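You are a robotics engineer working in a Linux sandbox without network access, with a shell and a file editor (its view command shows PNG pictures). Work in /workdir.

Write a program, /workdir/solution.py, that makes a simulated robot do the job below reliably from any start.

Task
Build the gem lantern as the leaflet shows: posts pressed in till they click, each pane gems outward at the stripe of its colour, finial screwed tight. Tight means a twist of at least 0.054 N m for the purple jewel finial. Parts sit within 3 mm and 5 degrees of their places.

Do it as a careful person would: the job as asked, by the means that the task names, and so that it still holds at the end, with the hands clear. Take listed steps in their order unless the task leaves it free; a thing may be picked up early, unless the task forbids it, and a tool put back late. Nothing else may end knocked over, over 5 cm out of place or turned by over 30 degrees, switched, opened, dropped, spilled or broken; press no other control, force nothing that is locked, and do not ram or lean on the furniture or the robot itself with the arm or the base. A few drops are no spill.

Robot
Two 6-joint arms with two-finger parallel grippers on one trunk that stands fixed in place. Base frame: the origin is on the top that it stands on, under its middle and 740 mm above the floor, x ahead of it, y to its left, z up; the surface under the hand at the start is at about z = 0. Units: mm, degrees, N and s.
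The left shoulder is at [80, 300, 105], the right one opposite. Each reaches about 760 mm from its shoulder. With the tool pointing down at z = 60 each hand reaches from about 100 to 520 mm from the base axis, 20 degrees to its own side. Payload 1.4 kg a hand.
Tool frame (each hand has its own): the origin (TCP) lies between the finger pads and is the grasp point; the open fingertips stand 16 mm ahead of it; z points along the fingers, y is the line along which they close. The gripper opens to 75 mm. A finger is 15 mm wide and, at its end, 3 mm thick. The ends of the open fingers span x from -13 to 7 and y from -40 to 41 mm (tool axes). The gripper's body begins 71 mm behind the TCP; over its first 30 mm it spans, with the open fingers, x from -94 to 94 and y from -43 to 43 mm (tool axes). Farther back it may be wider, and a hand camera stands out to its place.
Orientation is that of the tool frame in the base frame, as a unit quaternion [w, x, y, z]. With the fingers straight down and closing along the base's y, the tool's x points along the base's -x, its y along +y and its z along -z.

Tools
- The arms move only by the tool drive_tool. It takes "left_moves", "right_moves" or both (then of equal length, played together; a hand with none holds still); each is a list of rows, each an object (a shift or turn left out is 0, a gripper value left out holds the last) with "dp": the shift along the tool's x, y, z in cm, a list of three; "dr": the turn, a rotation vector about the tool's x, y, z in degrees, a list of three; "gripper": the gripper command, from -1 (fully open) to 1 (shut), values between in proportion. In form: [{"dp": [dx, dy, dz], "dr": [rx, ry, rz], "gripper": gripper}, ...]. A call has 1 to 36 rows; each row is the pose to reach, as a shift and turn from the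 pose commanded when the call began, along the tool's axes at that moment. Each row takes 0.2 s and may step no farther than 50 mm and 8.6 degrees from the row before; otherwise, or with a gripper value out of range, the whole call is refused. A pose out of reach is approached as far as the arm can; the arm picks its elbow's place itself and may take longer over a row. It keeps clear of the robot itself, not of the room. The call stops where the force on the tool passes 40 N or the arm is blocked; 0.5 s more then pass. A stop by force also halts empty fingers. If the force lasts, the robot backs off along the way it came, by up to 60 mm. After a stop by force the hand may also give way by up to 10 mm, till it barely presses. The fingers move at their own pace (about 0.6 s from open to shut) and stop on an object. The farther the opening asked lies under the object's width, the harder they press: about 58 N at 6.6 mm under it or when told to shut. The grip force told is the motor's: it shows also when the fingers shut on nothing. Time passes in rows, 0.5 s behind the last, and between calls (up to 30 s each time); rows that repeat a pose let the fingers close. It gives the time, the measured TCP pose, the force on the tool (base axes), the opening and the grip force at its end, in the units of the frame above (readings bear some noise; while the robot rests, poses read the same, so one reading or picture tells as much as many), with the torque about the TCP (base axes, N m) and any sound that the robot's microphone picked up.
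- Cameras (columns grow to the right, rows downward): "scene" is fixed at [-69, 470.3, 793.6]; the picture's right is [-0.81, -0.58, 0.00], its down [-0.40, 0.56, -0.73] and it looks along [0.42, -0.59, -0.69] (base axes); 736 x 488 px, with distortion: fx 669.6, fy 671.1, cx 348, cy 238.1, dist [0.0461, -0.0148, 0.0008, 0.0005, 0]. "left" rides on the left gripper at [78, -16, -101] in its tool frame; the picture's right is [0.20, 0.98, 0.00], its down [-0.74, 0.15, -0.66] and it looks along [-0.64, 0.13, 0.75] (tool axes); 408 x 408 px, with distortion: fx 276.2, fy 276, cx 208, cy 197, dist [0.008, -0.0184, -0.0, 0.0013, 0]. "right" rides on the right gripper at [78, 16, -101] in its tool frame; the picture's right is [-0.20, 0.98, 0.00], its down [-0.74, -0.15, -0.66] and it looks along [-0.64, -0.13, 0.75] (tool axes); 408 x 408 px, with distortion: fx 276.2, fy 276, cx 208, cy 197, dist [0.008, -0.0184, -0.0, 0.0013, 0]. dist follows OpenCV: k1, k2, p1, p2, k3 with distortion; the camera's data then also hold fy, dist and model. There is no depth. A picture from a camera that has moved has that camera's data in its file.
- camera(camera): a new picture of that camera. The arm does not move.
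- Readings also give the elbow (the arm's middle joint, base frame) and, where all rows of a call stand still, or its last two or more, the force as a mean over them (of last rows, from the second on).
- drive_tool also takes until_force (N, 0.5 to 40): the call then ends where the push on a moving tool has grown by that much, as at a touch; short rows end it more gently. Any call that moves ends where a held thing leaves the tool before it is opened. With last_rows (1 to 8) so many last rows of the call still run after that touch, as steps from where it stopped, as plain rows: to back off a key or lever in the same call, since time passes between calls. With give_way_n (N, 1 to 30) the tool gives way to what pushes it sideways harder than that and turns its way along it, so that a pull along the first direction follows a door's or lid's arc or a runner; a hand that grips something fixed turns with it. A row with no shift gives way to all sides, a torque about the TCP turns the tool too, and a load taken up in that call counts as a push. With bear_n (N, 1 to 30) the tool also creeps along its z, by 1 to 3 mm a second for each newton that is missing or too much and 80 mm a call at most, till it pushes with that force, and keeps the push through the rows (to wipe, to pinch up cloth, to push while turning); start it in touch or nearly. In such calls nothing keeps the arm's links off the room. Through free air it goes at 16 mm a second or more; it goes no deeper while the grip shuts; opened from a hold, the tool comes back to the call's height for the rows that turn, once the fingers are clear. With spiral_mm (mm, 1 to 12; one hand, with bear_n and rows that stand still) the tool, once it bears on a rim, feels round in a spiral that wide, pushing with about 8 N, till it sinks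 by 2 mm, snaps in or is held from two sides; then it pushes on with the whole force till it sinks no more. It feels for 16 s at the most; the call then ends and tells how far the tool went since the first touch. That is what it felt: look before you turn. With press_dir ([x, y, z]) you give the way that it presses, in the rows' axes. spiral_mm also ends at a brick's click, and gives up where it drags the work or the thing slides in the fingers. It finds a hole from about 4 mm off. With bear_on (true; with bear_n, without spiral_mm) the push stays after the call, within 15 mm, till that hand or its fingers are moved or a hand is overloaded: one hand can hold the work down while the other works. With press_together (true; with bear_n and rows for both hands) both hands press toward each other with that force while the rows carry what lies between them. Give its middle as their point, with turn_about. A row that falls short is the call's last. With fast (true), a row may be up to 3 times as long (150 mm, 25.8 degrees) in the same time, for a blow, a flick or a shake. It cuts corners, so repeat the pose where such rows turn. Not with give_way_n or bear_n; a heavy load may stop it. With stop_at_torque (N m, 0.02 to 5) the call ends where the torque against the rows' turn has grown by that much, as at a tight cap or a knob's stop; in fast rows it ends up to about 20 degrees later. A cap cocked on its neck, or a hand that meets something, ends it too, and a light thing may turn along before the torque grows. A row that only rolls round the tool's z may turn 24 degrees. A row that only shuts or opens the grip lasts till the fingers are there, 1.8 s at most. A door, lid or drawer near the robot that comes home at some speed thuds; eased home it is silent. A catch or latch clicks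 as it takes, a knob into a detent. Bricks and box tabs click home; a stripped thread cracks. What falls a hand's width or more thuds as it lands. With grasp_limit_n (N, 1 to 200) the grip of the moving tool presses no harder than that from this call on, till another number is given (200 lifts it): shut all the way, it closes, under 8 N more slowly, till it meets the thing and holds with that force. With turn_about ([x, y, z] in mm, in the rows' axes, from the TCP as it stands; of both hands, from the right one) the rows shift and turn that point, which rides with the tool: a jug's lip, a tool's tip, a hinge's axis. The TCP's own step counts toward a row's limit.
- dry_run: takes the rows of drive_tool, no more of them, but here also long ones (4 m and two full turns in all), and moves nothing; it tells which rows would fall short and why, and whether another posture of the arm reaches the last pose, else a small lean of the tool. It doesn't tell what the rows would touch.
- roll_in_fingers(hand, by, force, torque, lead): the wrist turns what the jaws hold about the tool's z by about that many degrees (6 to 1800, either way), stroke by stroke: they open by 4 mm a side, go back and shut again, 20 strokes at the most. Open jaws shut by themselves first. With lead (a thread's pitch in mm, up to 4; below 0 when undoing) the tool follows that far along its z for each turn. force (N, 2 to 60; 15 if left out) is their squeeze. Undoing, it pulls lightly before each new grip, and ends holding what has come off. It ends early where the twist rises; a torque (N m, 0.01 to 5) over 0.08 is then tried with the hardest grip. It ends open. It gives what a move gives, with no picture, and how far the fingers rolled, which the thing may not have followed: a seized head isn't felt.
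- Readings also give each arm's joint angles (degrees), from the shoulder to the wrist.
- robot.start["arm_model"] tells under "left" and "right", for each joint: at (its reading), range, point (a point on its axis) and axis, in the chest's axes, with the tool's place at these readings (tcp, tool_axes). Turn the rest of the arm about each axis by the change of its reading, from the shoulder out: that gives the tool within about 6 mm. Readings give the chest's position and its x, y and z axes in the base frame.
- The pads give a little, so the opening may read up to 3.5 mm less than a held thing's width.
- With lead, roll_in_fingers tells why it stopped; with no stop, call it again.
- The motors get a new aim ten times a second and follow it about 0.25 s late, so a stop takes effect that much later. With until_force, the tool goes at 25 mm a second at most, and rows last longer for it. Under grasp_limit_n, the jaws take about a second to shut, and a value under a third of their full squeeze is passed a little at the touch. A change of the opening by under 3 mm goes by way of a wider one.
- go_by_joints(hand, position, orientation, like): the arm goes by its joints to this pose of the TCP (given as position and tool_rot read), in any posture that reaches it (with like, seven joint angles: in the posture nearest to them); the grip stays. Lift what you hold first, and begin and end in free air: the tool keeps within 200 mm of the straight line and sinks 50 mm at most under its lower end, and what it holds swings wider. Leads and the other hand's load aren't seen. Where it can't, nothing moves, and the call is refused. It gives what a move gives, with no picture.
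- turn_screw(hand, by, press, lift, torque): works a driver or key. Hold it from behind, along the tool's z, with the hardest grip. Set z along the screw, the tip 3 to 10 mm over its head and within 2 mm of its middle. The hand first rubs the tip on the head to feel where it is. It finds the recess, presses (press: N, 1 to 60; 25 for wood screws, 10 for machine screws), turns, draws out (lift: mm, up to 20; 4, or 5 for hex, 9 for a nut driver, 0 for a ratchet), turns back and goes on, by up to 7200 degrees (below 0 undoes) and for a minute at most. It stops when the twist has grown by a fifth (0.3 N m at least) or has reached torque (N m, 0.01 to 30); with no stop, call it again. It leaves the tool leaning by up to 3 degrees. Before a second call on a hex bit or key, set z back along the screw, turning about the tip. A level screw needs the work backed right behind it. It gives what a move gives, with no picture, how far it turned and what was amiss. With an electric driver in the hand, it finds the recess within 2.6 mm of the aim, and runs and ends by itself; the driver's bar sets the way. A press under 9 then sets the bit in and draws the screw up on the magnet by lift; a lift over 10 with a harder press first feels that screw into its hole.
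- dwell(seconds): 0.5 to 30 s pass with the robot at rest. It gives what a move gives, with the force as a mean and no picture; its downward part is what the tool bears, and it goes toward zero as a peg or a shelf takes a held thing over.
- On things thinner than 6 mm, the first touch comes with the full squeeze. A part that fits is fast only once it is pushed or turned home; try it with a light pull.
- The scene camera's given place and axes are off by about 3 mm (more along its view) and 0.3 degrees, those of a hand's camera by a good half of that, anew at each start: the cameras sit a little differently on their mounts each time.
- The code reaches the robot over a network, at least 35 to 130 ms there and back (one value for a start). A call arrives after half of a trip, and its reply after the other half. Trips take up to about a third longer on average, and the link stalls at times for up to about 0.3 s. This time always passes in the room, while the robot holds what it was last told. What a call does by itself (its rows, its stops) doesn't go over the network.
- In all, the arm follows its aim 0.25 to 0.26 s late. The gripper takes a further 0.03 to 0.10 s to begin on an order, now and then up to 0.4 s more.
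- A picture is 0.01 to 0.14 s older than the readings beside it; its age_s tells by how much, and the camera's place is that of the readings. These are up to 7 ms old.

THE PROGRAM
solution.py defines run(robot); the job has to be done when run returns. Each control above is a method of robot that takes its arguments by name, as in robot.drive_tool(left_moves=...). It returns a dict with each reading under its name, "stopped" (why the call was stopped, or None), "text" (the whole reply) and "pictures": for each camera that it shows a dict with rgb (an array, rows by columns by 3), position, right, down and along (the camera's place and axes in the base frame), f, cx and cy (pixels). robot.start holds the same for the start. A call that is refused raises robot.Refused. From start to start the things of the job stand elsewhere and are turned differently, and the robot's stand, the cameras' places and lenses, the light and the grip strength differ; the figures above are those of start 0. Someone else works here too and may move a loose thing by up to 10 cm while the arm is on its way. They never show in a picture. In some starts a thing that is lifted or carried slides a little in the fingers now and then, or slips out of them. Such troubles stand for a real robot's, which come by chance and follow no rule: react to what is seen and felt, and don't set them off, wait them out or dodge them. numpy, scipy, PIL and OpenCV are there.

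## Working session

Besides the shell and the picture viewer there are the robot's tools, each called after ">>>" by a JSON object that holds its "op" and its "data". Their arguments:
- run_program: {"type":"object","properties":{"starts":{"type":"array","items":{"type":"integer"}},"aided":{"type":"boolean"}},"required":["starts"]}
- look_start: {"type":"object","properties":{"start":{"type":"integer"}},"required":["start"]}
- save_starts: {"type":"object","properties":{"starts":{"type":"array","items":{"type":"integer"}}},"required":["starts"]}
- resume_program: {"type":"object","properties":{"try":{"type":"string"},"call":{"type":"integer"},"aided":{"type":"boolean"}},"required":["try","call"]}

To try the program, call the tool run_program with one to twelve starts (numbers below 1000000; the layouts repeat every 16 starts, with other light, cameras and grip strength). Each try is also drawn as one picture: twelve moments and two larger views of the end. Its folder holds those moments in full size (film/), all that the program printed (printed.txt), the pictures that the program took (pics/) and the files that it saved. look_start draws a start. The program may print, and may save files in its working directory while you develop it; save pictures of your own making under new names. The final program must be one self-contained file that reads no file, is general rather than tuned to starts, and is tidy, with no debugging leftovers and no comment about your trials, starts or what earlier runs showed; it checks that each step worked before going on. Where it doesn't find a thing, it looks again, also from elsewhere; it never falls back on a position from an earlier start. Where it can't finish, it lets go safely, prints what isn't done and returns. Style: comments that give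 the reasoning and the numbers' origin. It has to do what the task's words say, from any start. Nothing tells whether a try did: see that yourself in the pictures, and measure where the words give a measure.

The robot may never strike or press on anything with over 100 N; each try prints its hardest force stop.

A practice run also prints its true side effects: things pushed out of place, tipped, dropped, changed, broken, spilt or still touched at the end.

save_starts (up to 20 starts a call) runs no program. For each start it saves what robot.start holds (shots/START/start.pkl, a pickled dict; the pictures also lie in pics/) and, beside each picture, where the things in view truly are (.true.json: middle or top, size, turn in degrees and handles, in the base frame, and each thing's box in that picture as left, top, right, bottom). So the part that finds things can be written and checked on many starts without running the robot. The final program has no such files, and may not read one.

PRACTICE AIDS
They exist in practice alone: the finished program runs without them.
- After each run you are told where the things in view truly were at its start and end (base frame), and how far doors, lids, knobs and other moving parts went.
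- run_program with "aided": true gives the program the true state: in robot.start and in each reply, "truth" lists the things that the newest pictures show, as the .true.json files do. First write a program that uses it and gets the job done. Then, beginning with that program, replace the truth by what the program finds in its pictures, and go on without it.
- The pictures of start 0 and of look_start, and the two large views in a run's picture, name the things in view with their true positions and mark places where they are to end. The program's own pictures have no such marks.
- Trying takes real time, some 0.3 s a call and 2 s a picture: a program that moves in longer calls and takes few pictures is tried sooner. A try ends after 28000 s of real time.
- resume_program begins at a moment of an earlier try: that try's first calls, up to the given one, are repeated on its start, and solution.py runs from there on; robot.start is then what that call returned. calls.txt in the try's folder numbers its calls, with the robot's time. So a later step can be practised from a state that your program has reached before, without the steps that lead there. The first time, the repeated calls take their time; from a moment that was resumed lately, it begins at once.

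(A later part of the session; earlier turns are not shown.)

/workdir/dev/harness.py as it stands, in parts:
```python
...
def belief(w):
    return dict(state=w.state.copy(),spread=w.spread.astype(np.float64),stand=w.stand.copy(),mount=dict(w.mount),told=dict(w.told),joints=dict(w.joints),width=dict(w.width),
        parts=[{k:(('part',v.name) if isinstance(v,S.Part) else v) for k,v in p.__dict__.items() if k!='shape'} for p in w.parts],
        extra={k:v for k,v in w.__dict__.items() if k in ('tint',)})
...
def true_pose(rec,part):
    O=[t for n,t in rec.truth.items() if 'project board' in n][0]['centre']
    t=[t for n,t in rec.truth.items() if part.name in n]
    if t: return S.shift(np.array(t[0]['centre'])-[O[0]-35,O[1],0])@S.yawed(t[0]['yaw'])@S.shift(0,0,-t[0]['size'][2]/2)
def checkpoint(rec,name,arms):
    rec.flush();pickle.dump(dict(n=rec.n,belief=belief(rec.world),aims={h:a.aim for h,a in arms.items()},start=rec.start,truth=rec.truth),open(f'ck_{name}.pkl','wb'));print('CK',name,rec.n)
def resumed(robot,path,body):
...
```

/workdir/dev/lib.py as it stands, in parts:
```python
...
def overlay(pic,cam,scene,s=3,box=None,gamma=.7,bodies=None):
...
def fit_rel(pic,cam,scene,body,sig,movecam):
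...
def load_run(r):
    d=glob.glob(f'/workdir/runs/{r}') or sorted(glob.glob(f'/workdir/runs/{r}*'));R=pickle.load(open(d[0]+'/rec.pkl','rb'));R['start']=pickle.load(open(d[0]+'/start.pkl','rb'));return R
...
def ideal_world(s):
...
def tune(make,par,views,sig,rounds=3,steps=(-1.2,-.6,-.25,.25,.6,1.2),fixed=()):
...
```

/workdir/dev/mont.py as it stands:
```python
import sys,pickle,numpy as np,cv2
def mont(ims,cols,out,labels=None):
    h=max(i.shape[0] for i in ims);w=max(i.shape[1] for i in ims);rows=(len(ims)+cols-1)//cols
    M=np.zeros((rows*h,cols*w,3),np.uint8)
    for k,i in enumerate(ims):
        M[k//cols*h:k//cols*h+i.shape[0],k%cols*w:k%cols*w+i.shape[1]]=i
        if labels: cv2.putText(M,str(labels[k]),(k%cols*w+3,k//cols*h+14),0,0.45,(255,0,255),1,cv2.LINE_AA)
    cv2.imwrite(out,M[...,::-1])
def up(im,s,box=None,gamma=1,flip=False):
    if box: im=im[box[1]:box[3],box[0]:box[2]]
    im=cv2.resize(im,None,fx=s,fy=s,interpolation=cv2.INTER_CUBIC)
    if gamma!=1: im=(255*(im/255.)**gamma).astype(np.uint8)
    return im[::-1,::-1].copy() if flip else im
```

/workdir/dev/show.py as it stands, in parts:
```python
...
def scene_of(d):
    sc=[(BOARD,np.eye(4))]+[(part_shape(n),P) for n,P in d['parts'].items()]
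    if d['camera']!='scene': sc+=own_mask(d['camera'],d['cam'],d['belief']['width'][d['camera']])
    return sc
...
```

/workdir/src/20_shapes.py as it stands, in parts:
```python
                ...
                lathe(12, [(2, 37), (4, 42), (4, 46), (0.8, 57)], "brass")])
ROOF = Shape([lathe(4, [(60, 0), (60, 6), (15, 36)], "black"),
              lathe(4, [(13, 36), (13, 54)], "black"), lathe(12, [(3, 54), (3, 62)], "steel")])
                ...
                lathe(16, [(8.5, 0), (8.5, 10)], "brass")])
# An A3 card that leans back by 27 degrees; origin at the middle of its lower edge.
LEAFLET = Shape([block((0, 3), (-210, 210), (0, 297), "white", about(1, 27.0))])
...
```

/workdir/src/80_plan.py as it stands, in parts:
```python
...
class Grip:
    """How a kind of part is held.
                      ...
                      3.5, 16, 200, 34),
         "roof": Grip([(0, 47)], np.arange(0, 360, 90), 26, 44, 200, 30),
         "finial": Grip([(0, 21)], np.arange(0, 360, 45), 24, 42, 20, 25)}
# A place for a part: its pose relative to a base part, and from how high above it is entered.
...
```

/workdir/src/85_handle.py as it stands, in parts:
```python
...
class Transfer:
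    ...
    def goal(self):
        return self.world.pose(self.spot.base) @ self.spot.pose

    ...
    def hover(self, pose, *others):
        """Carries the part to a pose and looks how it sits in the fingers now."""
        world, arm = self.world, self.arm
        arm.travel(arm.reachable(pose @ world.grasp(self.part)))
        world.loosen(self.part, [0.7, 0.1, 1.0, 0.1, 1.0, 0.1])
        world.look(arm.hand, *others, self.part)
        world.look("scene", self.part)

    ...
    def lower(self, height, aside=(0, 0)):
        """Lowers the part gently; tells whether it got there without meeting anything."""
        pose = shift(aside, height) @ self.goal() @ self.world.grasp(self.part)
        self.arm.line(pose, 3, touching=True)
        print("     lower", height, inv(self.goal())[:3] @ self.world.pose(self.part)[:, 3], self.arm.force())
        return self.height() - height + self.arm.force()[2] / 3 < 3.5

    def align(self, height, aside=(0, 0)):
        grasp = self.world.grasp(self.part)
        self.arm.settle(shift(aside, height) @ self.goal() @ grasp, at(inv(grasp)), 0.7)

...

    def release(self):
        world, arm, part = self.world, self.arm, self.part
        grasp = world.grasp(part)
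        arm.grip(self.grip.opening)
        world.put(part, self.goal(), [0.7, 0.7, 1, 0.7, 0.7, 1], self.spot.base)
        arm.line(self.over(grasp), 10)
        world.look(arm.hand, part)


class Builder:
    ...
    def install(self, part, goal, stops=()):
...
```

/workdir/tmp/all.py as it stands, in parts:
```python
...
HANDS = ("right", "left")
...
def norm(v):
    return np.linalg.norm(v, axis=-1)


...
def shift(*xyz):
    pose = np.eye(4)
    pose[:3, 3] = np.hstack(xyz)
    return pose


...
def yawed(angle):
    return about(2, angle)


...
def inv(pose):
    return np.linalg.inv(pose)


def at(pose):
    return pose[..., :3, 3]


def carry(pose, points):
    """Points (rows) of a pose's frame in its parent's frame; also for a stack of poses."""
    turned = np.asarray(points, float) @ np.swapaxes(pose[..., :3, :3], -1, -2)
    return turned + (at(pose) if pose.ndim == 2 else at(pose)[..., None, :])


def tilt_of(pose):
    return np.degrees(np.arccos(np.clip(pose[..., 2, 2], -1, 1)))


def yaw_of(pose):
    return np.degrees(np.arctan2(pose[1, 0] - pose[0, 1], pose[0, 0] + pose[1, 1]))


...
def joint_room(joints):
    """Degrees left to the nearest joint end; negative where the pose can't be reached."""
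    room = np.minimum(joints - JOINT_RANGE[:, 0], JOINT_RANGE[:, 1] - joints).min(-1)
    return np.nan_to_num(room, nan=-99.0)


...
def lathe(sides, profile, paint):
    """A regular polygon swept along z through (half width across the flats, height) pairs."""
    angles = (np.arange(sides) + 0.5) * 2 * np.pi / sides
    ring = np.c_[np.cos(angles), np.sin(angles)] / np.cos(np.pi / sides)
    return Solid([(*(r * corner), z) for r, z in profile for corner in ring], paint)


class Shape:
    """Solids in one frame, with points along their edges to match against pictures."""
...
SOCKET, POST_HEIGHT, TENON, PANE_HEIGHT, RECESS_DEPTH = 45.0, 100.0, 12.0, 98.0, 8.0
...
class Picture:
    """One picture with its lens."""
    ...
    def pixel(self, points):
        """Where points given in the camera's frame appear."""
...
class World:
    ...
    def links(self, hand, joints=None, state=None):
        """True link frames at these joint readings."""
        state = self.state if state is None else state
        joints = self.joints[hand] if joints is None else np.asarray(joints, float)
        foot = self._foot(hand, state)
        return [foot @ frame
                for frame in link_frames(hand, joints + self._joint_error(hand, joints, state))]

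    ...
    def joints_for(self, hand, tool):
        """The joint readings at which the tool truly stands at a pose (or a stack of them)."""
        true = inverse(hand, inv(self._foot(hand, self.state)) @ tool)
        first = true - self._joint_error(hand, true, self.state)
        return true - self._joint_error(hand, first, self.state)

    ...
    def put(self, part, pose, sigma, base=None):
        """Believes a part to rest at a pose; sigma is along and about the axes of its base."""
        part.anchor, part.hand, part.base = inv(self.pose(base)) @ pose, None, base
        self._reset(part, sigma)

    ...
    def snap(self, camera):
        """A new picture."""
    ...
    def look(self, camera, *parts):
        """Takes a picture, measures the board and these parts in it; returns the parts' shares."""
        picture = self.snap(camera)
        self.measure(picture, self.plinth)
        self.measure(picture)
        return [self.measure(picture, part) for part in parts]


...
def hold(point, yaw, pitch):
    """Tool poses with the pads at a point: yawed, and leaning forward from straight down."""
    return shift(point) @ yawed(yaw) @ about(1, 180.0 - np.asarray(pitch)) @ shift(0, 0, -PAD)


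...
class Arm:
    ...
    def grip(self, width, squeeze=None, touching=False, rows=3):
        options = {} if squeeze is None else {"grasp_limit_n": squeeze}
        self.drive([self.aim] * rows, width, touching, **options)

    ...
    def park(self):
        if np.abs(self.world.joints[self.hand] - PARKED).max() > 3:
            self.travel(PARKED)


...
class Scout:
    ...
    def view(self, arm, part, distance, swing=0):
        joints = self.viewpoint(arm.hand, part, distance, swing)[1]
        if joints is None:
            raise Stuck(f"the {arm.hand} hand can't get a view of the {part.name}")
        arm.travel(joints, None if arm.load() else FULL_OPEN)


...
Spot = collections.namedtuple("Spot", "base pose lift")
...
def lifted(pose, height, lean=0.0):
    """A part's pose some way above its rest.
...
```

View /workdir/tmp/a.png

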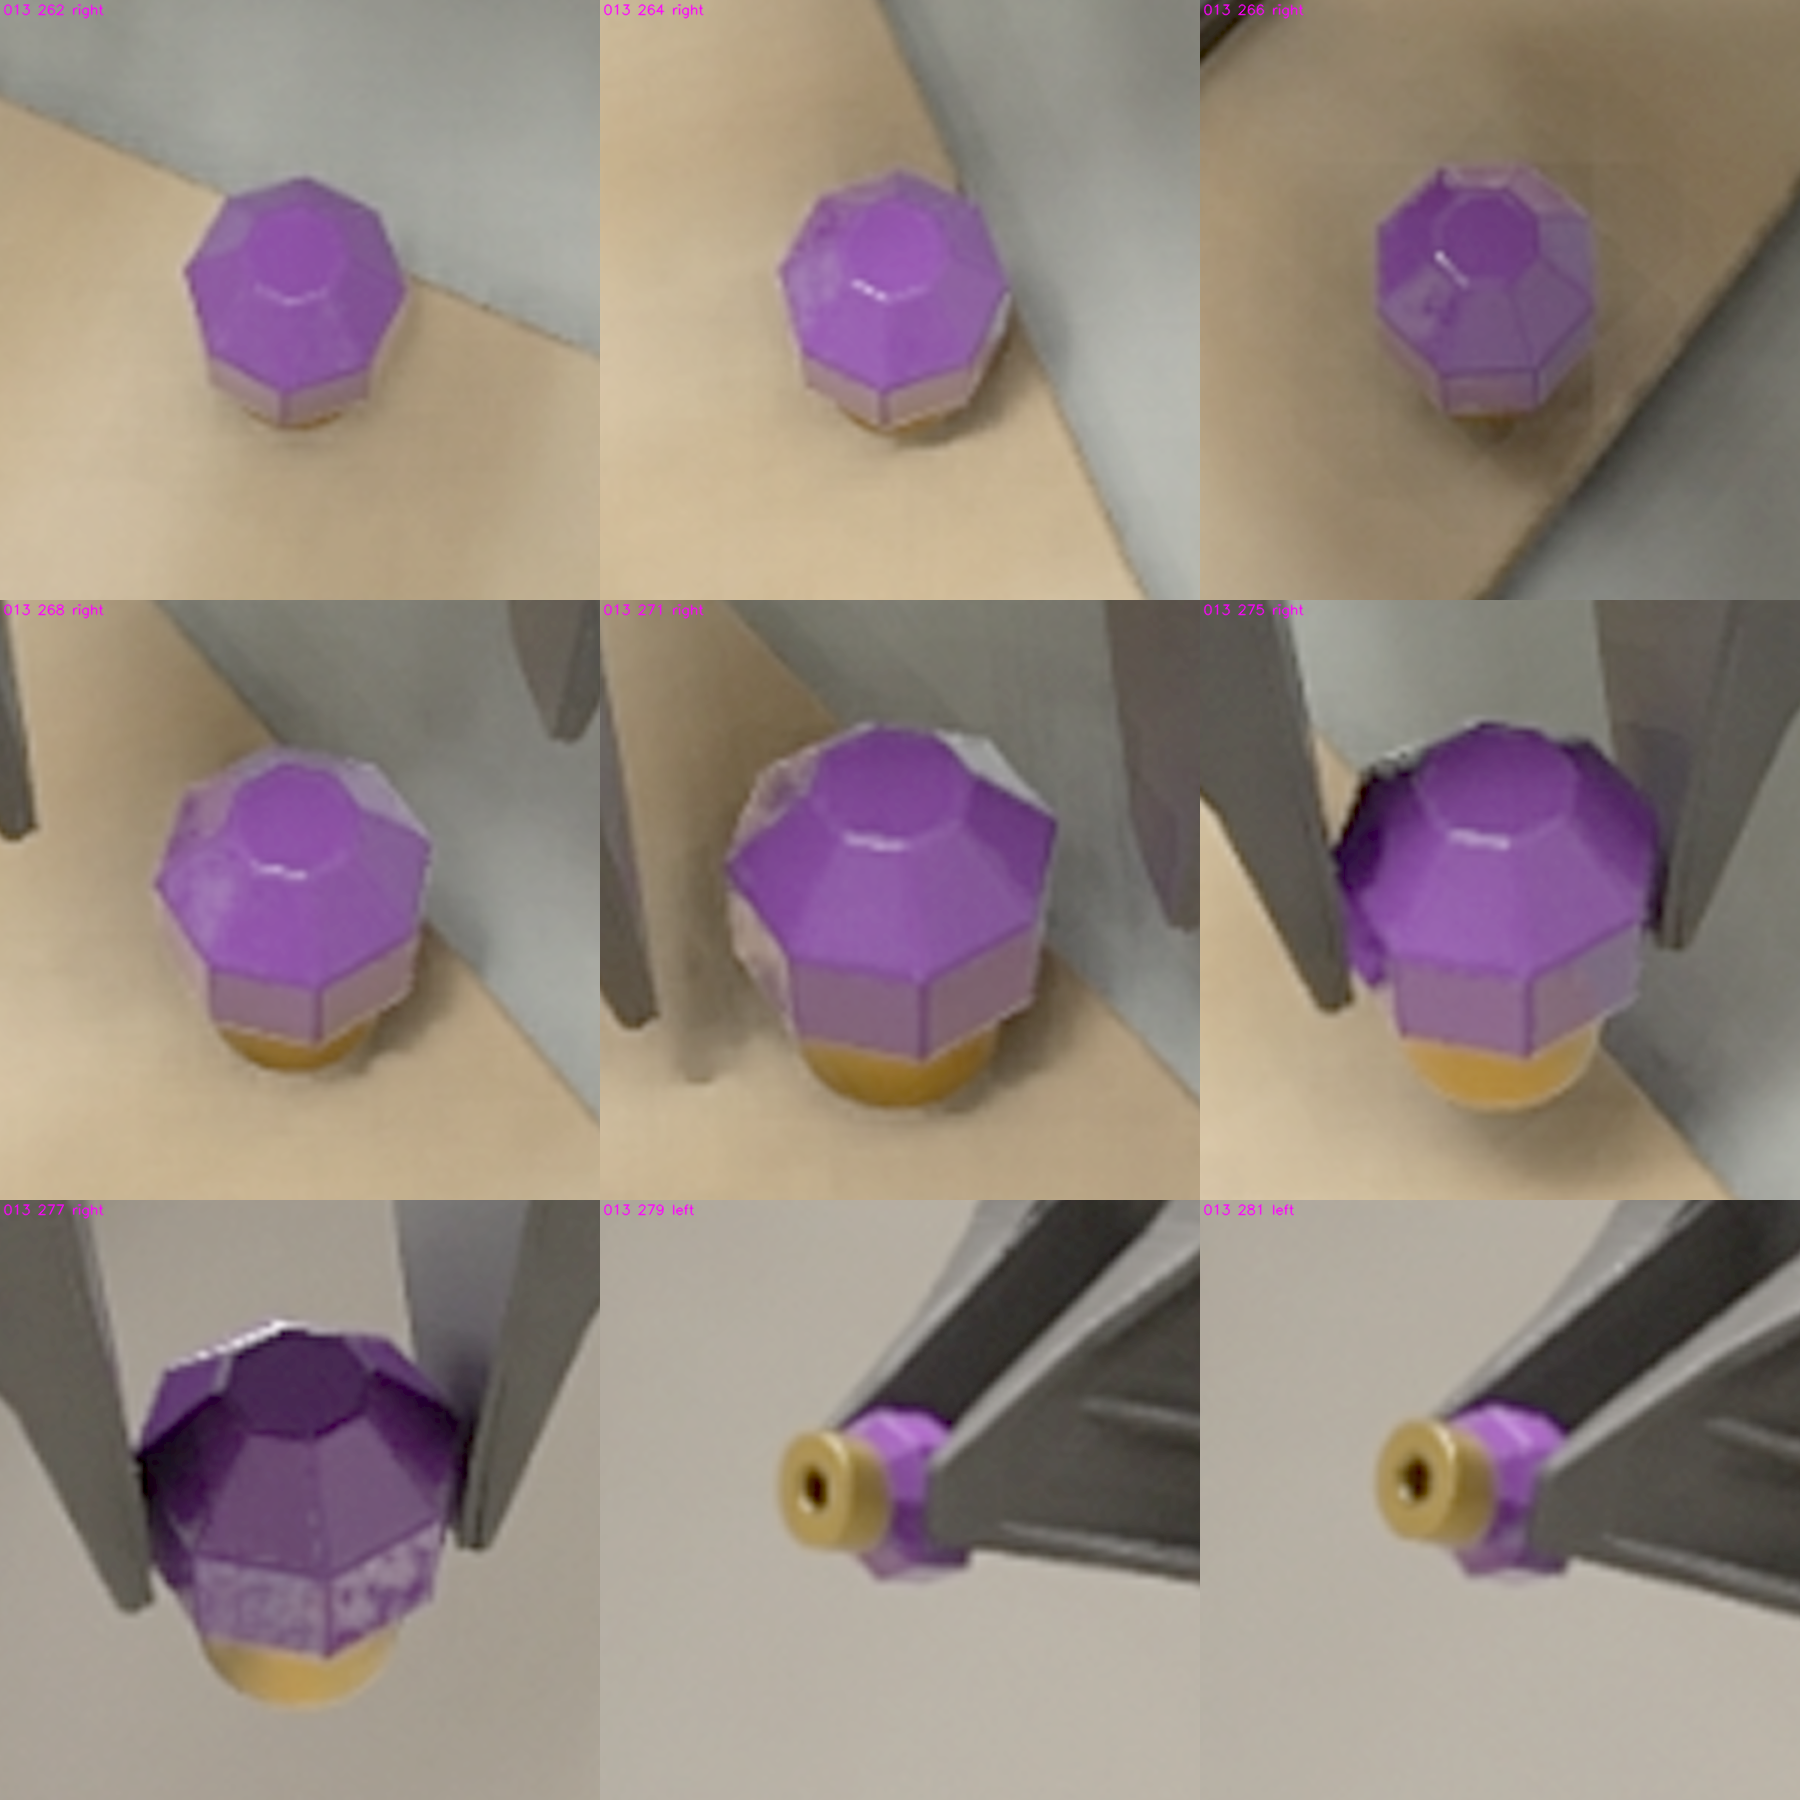

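```bash
cd /workdir/dev; cat > t10.py <<'E'
from lib import *
from show import scene_of
R=load_run('013')
views=[]
def make(rc,h1,r1,h2,rg,h3,rt,h4):
    return Shape([lathe(8,[(r1,h1),(rg,h2),(rg,h3),(rt,h4)],'purple'),lathe(16,[(rc,0),(rc,h1)],'brass')])
par=dict(rc=8.5,h1=9,r1=8,h2=14,rg=12,h3=23,rt=5,h4=32)
for d in R['pics']:
    if d['n'] in (262,264,266,268,271,275,277,279,281,286,291):
        p=Picture(d['camera'],d['data']);sc=scene_of(d);k=1+list(d['parts']).index('finial')
        P=sc[k][1]
        if d['n']<272: P=shift(P[0,3],P[1,3],9)@yawed(yaw_of(P))
        best=None
        for y in (0,15,30):
            s2=[(make(**par),P@yawed(y))]+sc[:k]+sc[k+1:]
            Q,s,e=fit_rel(p,d['cam'],s2,0,[3,3,3,1,1,1] if p.camera=='left' else [1,1,.3 if d['n']<272 else 2,.5,.5,8] if d['n'] not in (277,) else [1.5,1.5,1.5,5,5,5],False)
            if best is None or s>best[0]: best=s,Q
        print(d['n'],best[0],at(best[1]),yaw_of(best[1]))
        views.append((p,d['cam'],[(make(**par),best[1])]+s2[1:]))
par=tune(make,par,views,[.4,.4,.15,.2,.2,2],rounds=4,steps=(-1.2,-.6,-.25,.25,.6,1.2),fixed=('h4','rg'))
ims=[]
for p,cam,sc in views:
    print(at(sc[0][1]),tilt_of(sc[0][1]))
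    c=p.pixel(carry(inv(cam)@sc[0][1],[0,0,16]));rr=40;c=np.clip(c,rr,p.size-rr)
    ims.append(overlay(p,cam,sc,5,[c[0]-rr,c[1]-rr,c[0]+rr,c[1]+rr],bodies=[0]))
mont(ims,4,'/workdir/tmp/a.png',['']*len(ims))
E
python t10.py
```

```text
262 0.841485627000015 [   4.44 -383.44    9.05] -92.91415374083246
264 0.8004729302287057 [   4.83 -383.53    9.09] -92.80999294741143
266 0.7780340949160212 [   4.86 -382.58    9.18] -91.30873149013854
268 0.662669828821639 [   3.82 -382.67    9.36] -91.21736343477838
271 0.6320283365894817 [   3.76 -382.86    9.22] -91.27927660399851
275 0.6401177662217241 [   4.29 -383.27   35.07] -94.15713449415121
277 0.9595156004409634 [-111.31 -101.07  408.64] -2.7575939793970687
279 0.5737334039128903 [-108.71 -104.88  410.5 ] -10.18655717271148
281 0.5694495853676818 [-109.62 -103.74  410.62] -9.593831514102932
286 0.6661339370516992 [   5.79 -380.49   31.96] -90.89940097816778
291 0.6687525831907207 [   3.1  -383.     11.99] -92.48320109029171
[0.82, 0.79, 0.76, 0.65, 0.63, 0.64, 0.96, 0.57, 0.57, 0.67, 0.66] 105
{'rc': 8.5, 'h1': 9.25, 'r1': 8.25, 'h2': 13.4, 'rg': 12, 'h3': 23.6, 'rt': 5, 'h4': 32}
[0.84, 0.79, 0.74, 0.68, 0.71, 0.64, 0.98, 0.57, 0.58, 0.67, 0.69] 120
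{'rc': 8.5, 'h1': 9.0, 'r1': 8.25, 'h2': 13.65, 'rg': 12, 'h3': 23.85, 'rt': 5, 'h4': 32}
[0.85, 0.78, 0.77, 0.7, 0.72, 0.64, 0.97, 0.6, 0.62, 0.63, 0.69] 136
{'rc': 8.5, 'h1': 9.0, 'r1': 8.25, 'h2': 13.9, 'rg': 12, 'h3': 23.85, 'rt': 5.25, 'h4': 32}
[0.86, 0.8, 0.76, 0.71, 0.72, 0.68, 0.97, 0.64, 0.62, 0.67, 0.7] 145
{'rc': 8.5, 'h1': 9.0, 'r1': 8.85, 'h2': 13.9, 'rg': 12, 'h3': 24.45, 'rt': 5.25, 'h4': 32}
[   4.32 -383.26    9.09] 0.31054939120895114
[   4.52 -383.51    9.18] 0.5692983480664568
[   4.61 -382.78    9.3 ] 0.44864701054896217
[   3.42 -382.43    9.64] 2.142356119160524
[   3.66 -382.57    9.42] 2.043681012992322
[   4.01 -383.23   34.96] 0.8286967205479653
[-111.03 -100.74  408.7 ] 77.79030312313625
[-108.64 -105.05  410.53] 81.55189634181991
[-109.6  -103.73  410.62] 81.7401148716056
[   5.44 -380.44   31.89] 1.1901782553114628
[   2.91 -382.91   12.03] 0.9096888011810739
```

View /workdir/tmp/a.png

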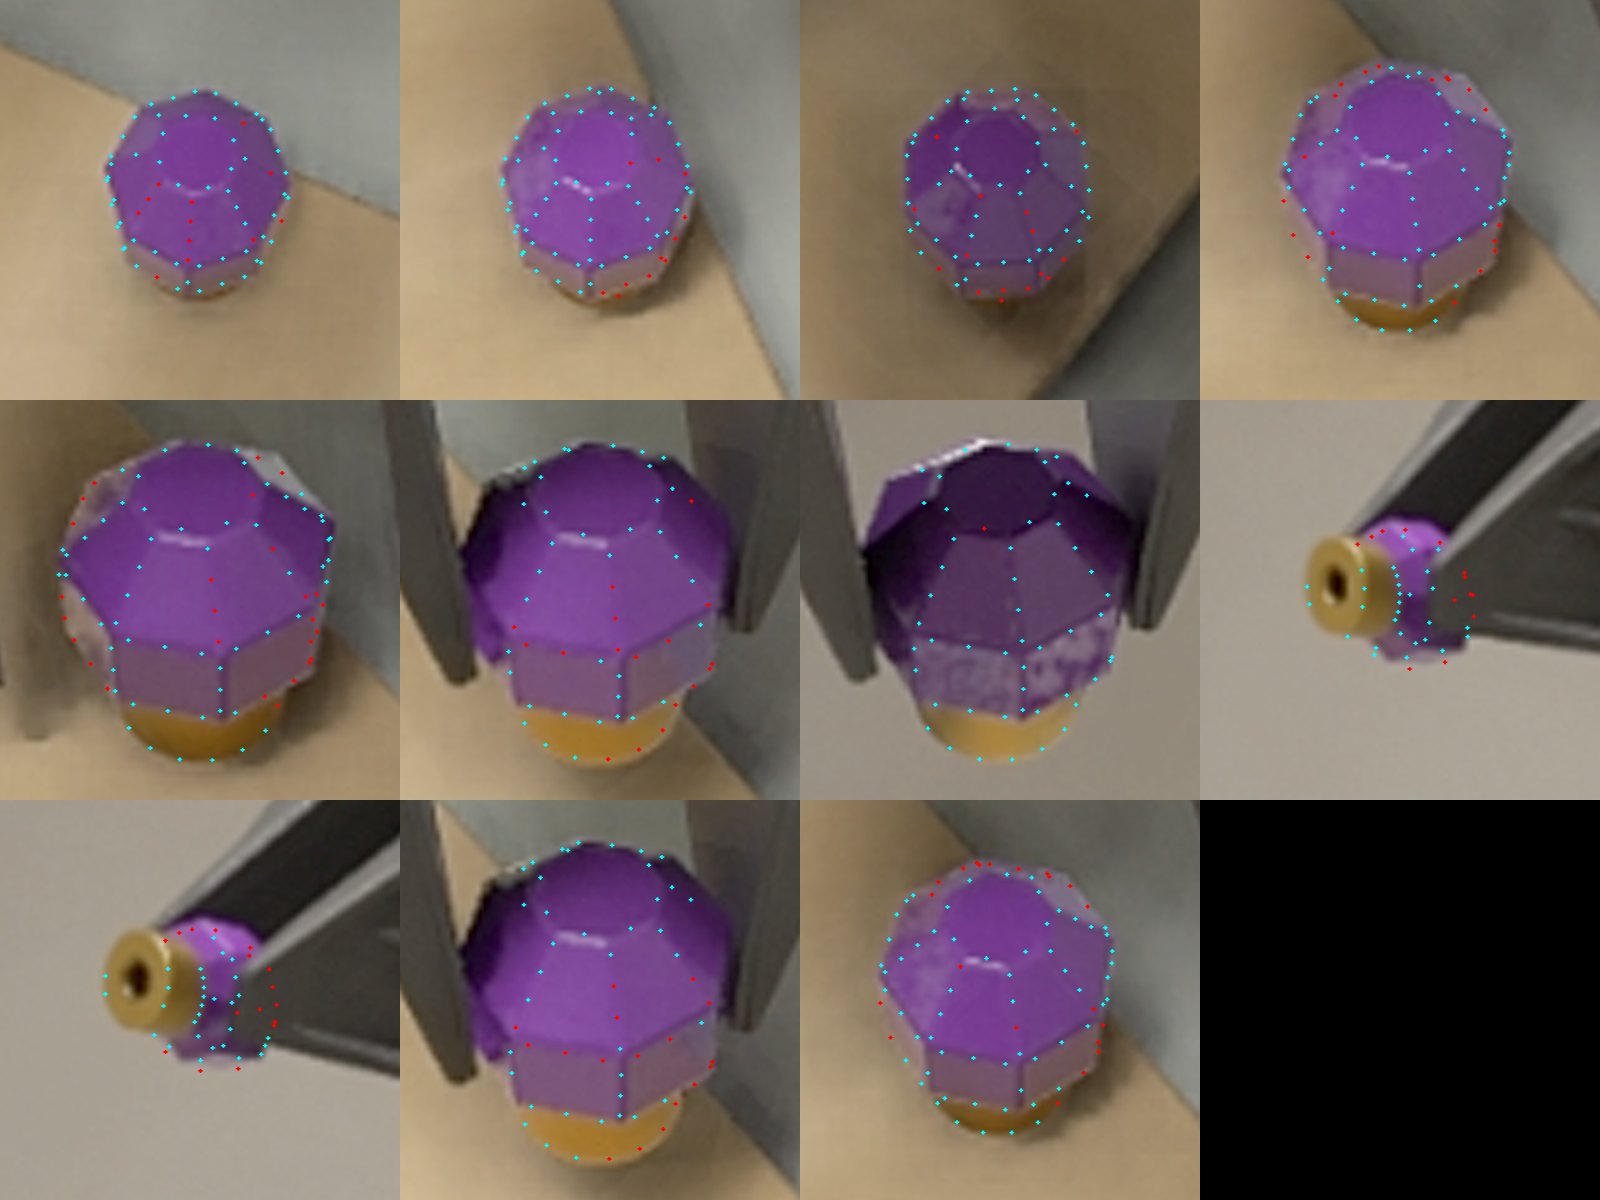

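```bash
cd /workdir; python - <<'E'
import re
p='src/20_shapes.py';s=open(p).read()
a=s.index('ROOF = Shape');b=s.index('# An A3 card')
s=s[:a]+'''# The roof's underside is a tray whose chamfered rim leads it onto the posts from 3 mm off.
TRAY_DEPTH, KNOB_TOP, STUD = 8.0, 54.0, 8.0
ROOF = Shape([lathe(4, [(60, 0), (60, 11.1), (16, 34)], "black"),
              lathe(4, [(14, 34), (14, KNOB_TOP)], "black"),
              lathe(8, [(3, KNOB_TOP), (3, KNOB_TOP + STUD - 1), (2, KNOB_TOP + STUD)], "steel")])
FINIAL = Shape([lathe(8, [(8.5, 9), (12, 14), (12, 24.3), (5.3, 32)], "purple"),
                lathe(16, [(8.5, 0), (8.5, 9)], "brass")])
'''+s[b:]
open(p,'w').write(s)
p='src/80_plan.py';s=open(p).read()
s=s.replace('Grip([(0, 47)], np.arange(0, 360, 90), 26, 44, 200, 30)','Grip([(0, 46)], np.arange(0, 360, 90), 28, 46, 200, 30)').replace('Grip([(0, 21)], np.arange(0, 360, 45), 24, 42, 20, 25)','Grip([(0, 20)], np.arange(0, 360, 45), 24, 42, 20, 25)')
open(p,'w').write(s)
E
cd dev; cat > t11.py <<'E'
from lib import *
for s in (0,3,13,5,4,6):
    w=ideal_world(s)
    for h in HANDS:
        toward=-at(w.links(h)[0]);hd=np.degrees(np.arctan2(toward[1],toward[0]))
        out=[]
        for z in (199,207,212,220,230):
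            ys=np.arange(-120,121,5);r=joint_room(w.joints_for(h,hold([0,0,z],hd+ys,0)))
            ok=ys[r>0];out.append((z,round(r.max(),1),(ok.min(),ok.max(),len(ok)*5) if len(ok) else None))
        print(s,h,round(norm(toward[:2])),str(out).replace('np.int64','').replace('np.float64',''))
w=ideal_world(5);h='left';toward=-at(w.links(h)[0]);hd=np.degrees(np.arctan2(toward[1],toward[0]))
print(w.joints_for(h,hold([0,0,203],hd+np.arange(-120,121,30),0)))
print(w.joints_for(h,hold([0,0,203],hd+np.arange(-120,121,30),15)))
E
python t11.py
```

```text
0 right 267 [(199, (-6.4), None), (207, (-8.3), None), (212, (-9.5), None), (220, (-11.5), None), (230, (-14.0), None)]
0 left 563 [(199, (-99.0), None), (207, (-99.0), None), (212, (-99.0), None), (220, (-99.0), None), (230, (-99.0), None)]
3 right 317 [(199, (-7.1), None), (207, (-9.1), None), (212, (-10.4), None), (220, (-12.5), None), (230, (-15.3), None)]
3 left 476 [(199, (-99.0), None), (207, (-99.0), None), (212, (-99.0), None), (220, (-99.0), None), (230, (-99.0), None)]
13 right 350 [(199, (-8.9), None), (207, (-11.2), None), (212, (-12.6), None), (220, (-15.0), None), (230, (-18.2), None)]
13 left 434 [(199, (-99.0), None), (207, (-99.0), None), (212, (-99.0), None), (220, (-99.0), None), (230, (-99.0), None)]
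5 right 426 [(199, (-27.8), None), (207, (-99.0), None), (212, (-99.0), None), (220, (-99.0), None), (230, (-99.0), None)]
5 left 357 [(199, (-9.5), None), (207, (-11.8), None), (212, (-13.3), None), (220, (-15.8), None), (230, (-19.1), None)]
4 right 467 [(199, (-99.0), None), (207, (-99.0), None), (212, (-99.0), None), (220, (-99.0), None), (230, (-99.0), None)]
4 left 323 [(199, (-7.3), None), (207, (-9.4), None), (212, (-10.7), None), (220, (-12.9), None), (230, (-15.7), None)]
6 right 488 [(199, (-99.0), None), (207, (-99.0), None), (212, (-99.0), None), (220, (-99.0), None), (230, (-99.0), None)]
6 left 253 [(199, (-6.4), None), (207, (-8.3), None), (212, (-9.5), None), (220, (-11.5), None), (230, (-14.0), None)]
[[  52.05   18.58   62.75   98.67   90.   -113.51]
 [  52.59   24.98   53.64  101.39   90.    -82.98]
 [  51.31   32.27   42.23  105.5    90.    -54.26]
 [  48.75   39.48   29.82  110.7    90.    -26.81]
 [  45.57   43.96   21.46  114.58   90.     -0.  ]
 [  42.38   39.48   29.82  110.7    90.     26.81]
 [  39.83   32.27   42.23  105.5    90.     54.26]
 [  38.54   24.98   53.64  101.39   90.     82.98]
 [  39.08   18.58   62.75   98.67   90.    113.51]]
[[  45.2    28.55   46.96  112.2    77.1  -121.24]
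 [  45.14   25.01   52.22  102.89   75.    -90.44]
 [  45.2    21.58   57.38   93.49   77.    -59.51]
 [  45.35   19.21   61.01   86.74   82.52  -29.36]
 [  45.57   18.38   62.3    84.32   90.      0.  ]
 [  45.78   19.21   61.01   86.74   97.48   29.36]
 [  45.94   21.58   57.38   93.49  103.     59.51]
 [  45.99   25.01   52.22  102.89  105.     90.44]
 [  45.94   28.55   46.96  112.2   102.9   121.24]]
```

```bash
cd /workdir; python - <<'E'
p='src/85_handle.py';s=open(p).read()
s=s.replace('''    def release(self):''','''    def seat_roof(self):
        self.hover(lifted(self.goal(), TRAY_DEPTH + 14))
        self.align(TRAY_DEPTH + 5)
        self.world.look(self.arm.hand, self.part)
        self.align(TRAY_DEPTH + 3)
        for height in (4, 2, 0, -2, -4):
            if not self.lower(height):
                break

    def release(self):''')
open(p,'w').write(s)
E
cat > solution.py <<'E'
import sys; sys.path.insert(0,'/workdir/dev')
from harness import *
from sol import *
def body(rec,B):
    w=B.world;R=B.arms['right'];L=B.arms['left']
    w.put(w.roof,true_pose(rec,w.roof),[3,3,.1,.1,.1,3]);w.put(w.finial,true_pose(rec,w.finial)@yawed(22.5),[3,3,.1,.1,.1,8])
    B.install(w.roof,Spot(w.plinth,shift(0,0,POST_HEIGHT-TRAY_DEPTH),30))
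    R.park();w.snap('scene');print('!',rec.truth['black lantern roof'],rec.truth[[n for n in rec.truth if 'plinth' in n][0]])
    B.scout.view(R,w.finial,80,0);w.look('right',w.finial);R.grip(42)
    checkpoint(rec,'roof',B.arms)
def run(robot): resumed(robot,'012*/ck_panes.pkl',body)
E
```

```text
(no output)
```

>>> {"op": "resume_program", "data": {"try": "012_start5", "call": 228, "aided": true}}

```text
start 5: the program ran to its end; ended at 439 s after 29 calls; force stops 0; side effects: none; picture: runs/014_start5/film.png
truly, at the start (base frame, mm): battery candle middle [300.0, -109.0, 38.0], turned 178.0 degrees; blue gem pane middle [403.0, 355.0, 58.0], turned -90.0 degrees; yellow gem pane middle [403.0, 235.0, 58.0], turned -90.0 degrees; green gem pane middle [403.0, -145.0, 58.0], turned -90.0 degrees; red gem pane middle [403.0, -265.0, 58.0], turned -90.0 degrees; black lantern roof middle [277.0, -227.0, 40.0], turned 93.0 degrees; grooved corner post middle [260.0, 360.0, 70.0], turned -90.0 degrees; grooved corner post middle [260.0, 310.0, 70.0], turned -90.0 degrees; grooved corner post middle [260.0, 260.0, 70.0], turned -90.0 degrees; grooved corner post middle [260.0, 210.0, 70.0], turned -90.0 degrees; purple jewel finial middle [314.0, -338.0, 25.0], turned -116.0 degrees; lantern project board middle [345.0, 45.0, 16.0], turned -90.0 degrees; black lantern plinth middle [310.0, 45.0, 21.0], turned -90.0 degrees; white washing basket middle [415.0, 590.0, 30.0], turned -90.0 degrees; pink t-shirt middle [314.0, 585.0, 36.0], its own corners (two of the hem, then the upper outer ends) [[307.0, 649.0, 5.0], [294.0, 617.0, 6.0], [333.0, 507.0, 5.0], [282.0, 663.0, 6.0]], the middle of its top edge [346.0, 644.0, 37.0], 20%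 lying open; gem lantern leaflet middle [614.0, 45.0, 133.0], turned -86.0 degrees
truly, at the end (base frame, mm): green gem pane middle [310.0, -1.0, 82.0], turned 0.0 degrees; black lantern roof middle [310.0, 46.0, 156.0], turned 180.0 degrees; grooved corner post middle [265.0, 90.0, 77.0], turned -180.0 degrees; grooved corner post middle [265.0, 0.0, 77.0], turned 180.0 degrees; grooved corner post middle [355.0, 0.0, 77.0], turned -90.0 degrees; purple jewel finial middle [314.0, -338.0, 25.0], turned -116.0 degrees; pink t-shirt middle [314.0, 585.0, 36.0], its own corners (two of the hem, then the upper outer ends) [[307.0, 649.0, 5.0], [294.0, 617.0, 6.0], [333.0, 507.0, 5.0], [282.0, 663.0, 6.0]], the middle of its top edge [346.0, 644.0, 37.0], 20% lying open; black lantern plinth middle [310.0, 45.0, 21.0], turned -90.0 degrees; lantern project board middle [345.0, 45.0, 16.0], turned -90.0 degrees; white washing basket middle [415.0, 590.0, 30.0], turned -90.0 degrees
calls 257 real 52 cpu 1
! {'name': 'black lantern roof', 'centre': [310.0, 46.0, 156.0], 'size': [120.0, 120.0, 62.0], 'yaw': 180.0, 'tilt': 0, 'foot_top_z': [125.0, 187.0]} {'name': 'black lantern plinth', 'centre': [310.0,
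```

```bash
cd /workdir; cat runs/014_start5/out.txt | cut -c1-190
```

```text
PLAN roof [('right', np.float64(1.0), 25)]
229 R install>pick>travel>follow 20  t400 [ 274.1 -222.1  102.6] F [ 0.2  0.1 -0.5] w 46.7 g0  
230 PIC right install>pick>look
       board 0.99  dcam [-0.2  0.2 -0.7]
       roof 0.94 [ -32.4 -272.8    9. ] r[ 0.  -0.  93.2] sd[0.3 0.2 0.1 0.1 0.1 0.1] dcam [-0.   0.   0.2]
231 R install>pick>line 3  t402 [ 274.3 -223.2  102.1] F [-0.1  0.2  0.1] w 46.7 g0  
232 R install>pick>line 8  t404 [ 274.5 -224.8   68. ] F [0.3 1.  0.7] w 46.7 g0  
233 PIC right install>pick>look
       board 1.00  dcam [-0.2  0.2 -0.2]
       roof 0.95 [ -32.6 -272.8    9. ] r[ 0.  -0.  93.1] sd[0.2 0.1 0.1 0.1 0.1 0.1] dcam [ 0.1  0.  -0.3]
234 R install>pick>settle>line 3  t405 [ 274.2 -223.3   67.7] F [-1.  -0.9 -0.5] w 46.7 g0  
235 R install>pick>grip 6 {'grasp_limit_n': 200} t407 [ 274.6 -223.    67.4] F [-1.2 -0.6  0. ] w 27.6 g54  
236 R install>pick>bring 11  t410 [ 274.5 -223.2   96.7] F [-0.4  0.5 -1.8] w 27.6 g55  
237 R install>seat_roof>hover>travel>follow 18  t414 [305.1  51.2 208.5] F [-1.3 -1.9 -2.1] w 27.6 g54  
238 PIC right install>seat_roof>hover>look
       roof 0.89 [  0.4   0.6 149.1] r[  0.1  -0.1 179.9] sd[0.2 0.2 0.6 0.1 0.1 0.2] dcam [-0.  0.  0.]
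239 PIC scene install>seat_roof>hover>look
       board 0.89  dcam [ 0.2  0.  -0.1]
240 R install>seat_roof>align>settle>line 3  t415 [305.1  52.5 195.8] F [2.1 2.9 0.8] w 27.6 g54  
241 R install>seat_roof>align>settle>line 3  t416 [306.3  51.2 197.9] F [ 0.5  1.4 -0.3] w 27.6 g54  
242 R install>seat_roof>align>settle>line 3  t418 [305.4  50.8 197.2] F [1.6 1.6 0.5] w 27.6 g54  
243 R install>seat_roof>align>settle>line 3  t419 [305.7  52.  197. ] F [-0.2 -0.4 -0.9] w 27.6 g54  
244 PIC right install>seat_roof>look
       roof 0.87 [  1.3   1.3 137.9] r[   0.1   -0.2 -180. ] sd[0.2 0.1 0.5 0.1 0.1 0.2] dcam [-0. -0. -0.]
245 R install>seat_roof>align>settle>line 3  t420 [305.2  51.5 195.1] F [2.5 2.7 1. ] w 27.6 g54  
246 R install>seat_roof>lower>line 6  t422 [305.9  51.5 188.9] F [1.5 2.1 0.1] w 27.6 g54  
     lower 4 [-0.5  0.   4.6] [1.5 2.1 0.1]
247 R install>seat_roof>lower>line 4  t423 [305.9  50.9 186.4] F [2.  2.5 0.5] w 27.6 g54  
     lower 2 [-0.4  0.7  2.1] [2.  2.5 0.5]
248 R install>seat_roof>lower>line 4  t424 [305.6  50.6 185.3] F [2.2 2.  3.5] w 27.6 g54  
     lower 0 [-0.1  0.9  1. ] [2.2 2.  3.5]
249 R install>seat_roof>lower>line 4  t426 [305.4  50.6 185.1] F [-0.9 -1.1  2.8] w 27.6 g54  
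     lower -2 [0.1 0.7 0.8] [-0.9 -1.1  2.8]
250 R install>release>grip 3  t427 [305.4  51.5 184.2] F [-1.2 -1.7 -0.4] w 46.5 g0  
251 R install>release>line 8  t429 [306.4  52.4 220.6] F [-2.  -2.8 -2.2] w 46.5 g0  
252 PIC right install>release>look
       board 0.91  dcam [-0.2 -0.4  0.7]
       roof 0.96 [  0.4   0.5 125.9] r[   0.1    0.1 -179.8] sd[0.3 0.4 0.3 0.1 0.1 0.2] dcam [ 0.  -0.1 -0. ]
253 R park>travel>follow 24  t435 [ 221.8 -394.2  325.1] F [0.4 0.4 0.2] w 46.5 g0  
254 PIC scene 
! {'name': 'black lantern roof', 'centre': [310.0, 46.0, 156.0], 'size': [120.0, 120.0, 62.0], 'yaw': 180.0, 'tilt': 0, 'foot_top_z': [125.0, 187.0]} {'name': 'black lantern plinth', 'centre
255 R view>travel>follow 13  t438 [ 314.6 -340.2  112. ] F [ 0.2 -0.2  0.3] w 75.2 g0  
256 PIC right look
       board 0.85  dcam [ 0.4 -0.5 -0.5]
       finial 0.83 [   5.1 -383.6    9. ] r[  0.   -0.  -93.8] sd[0.3 0.2 0.1 0.1 0.1 0.6] dcam [-0. -0. -0.]
257 R grip 3  t439 [ 314.9 -340.6  111.2] F [-1.3  0.3 -0.7] w 41.9 g0  
CK roof 257
```

```bash
cd /workdir/dev; python show.py 014 s=1.4 c=3
```

```text
(no output)
```

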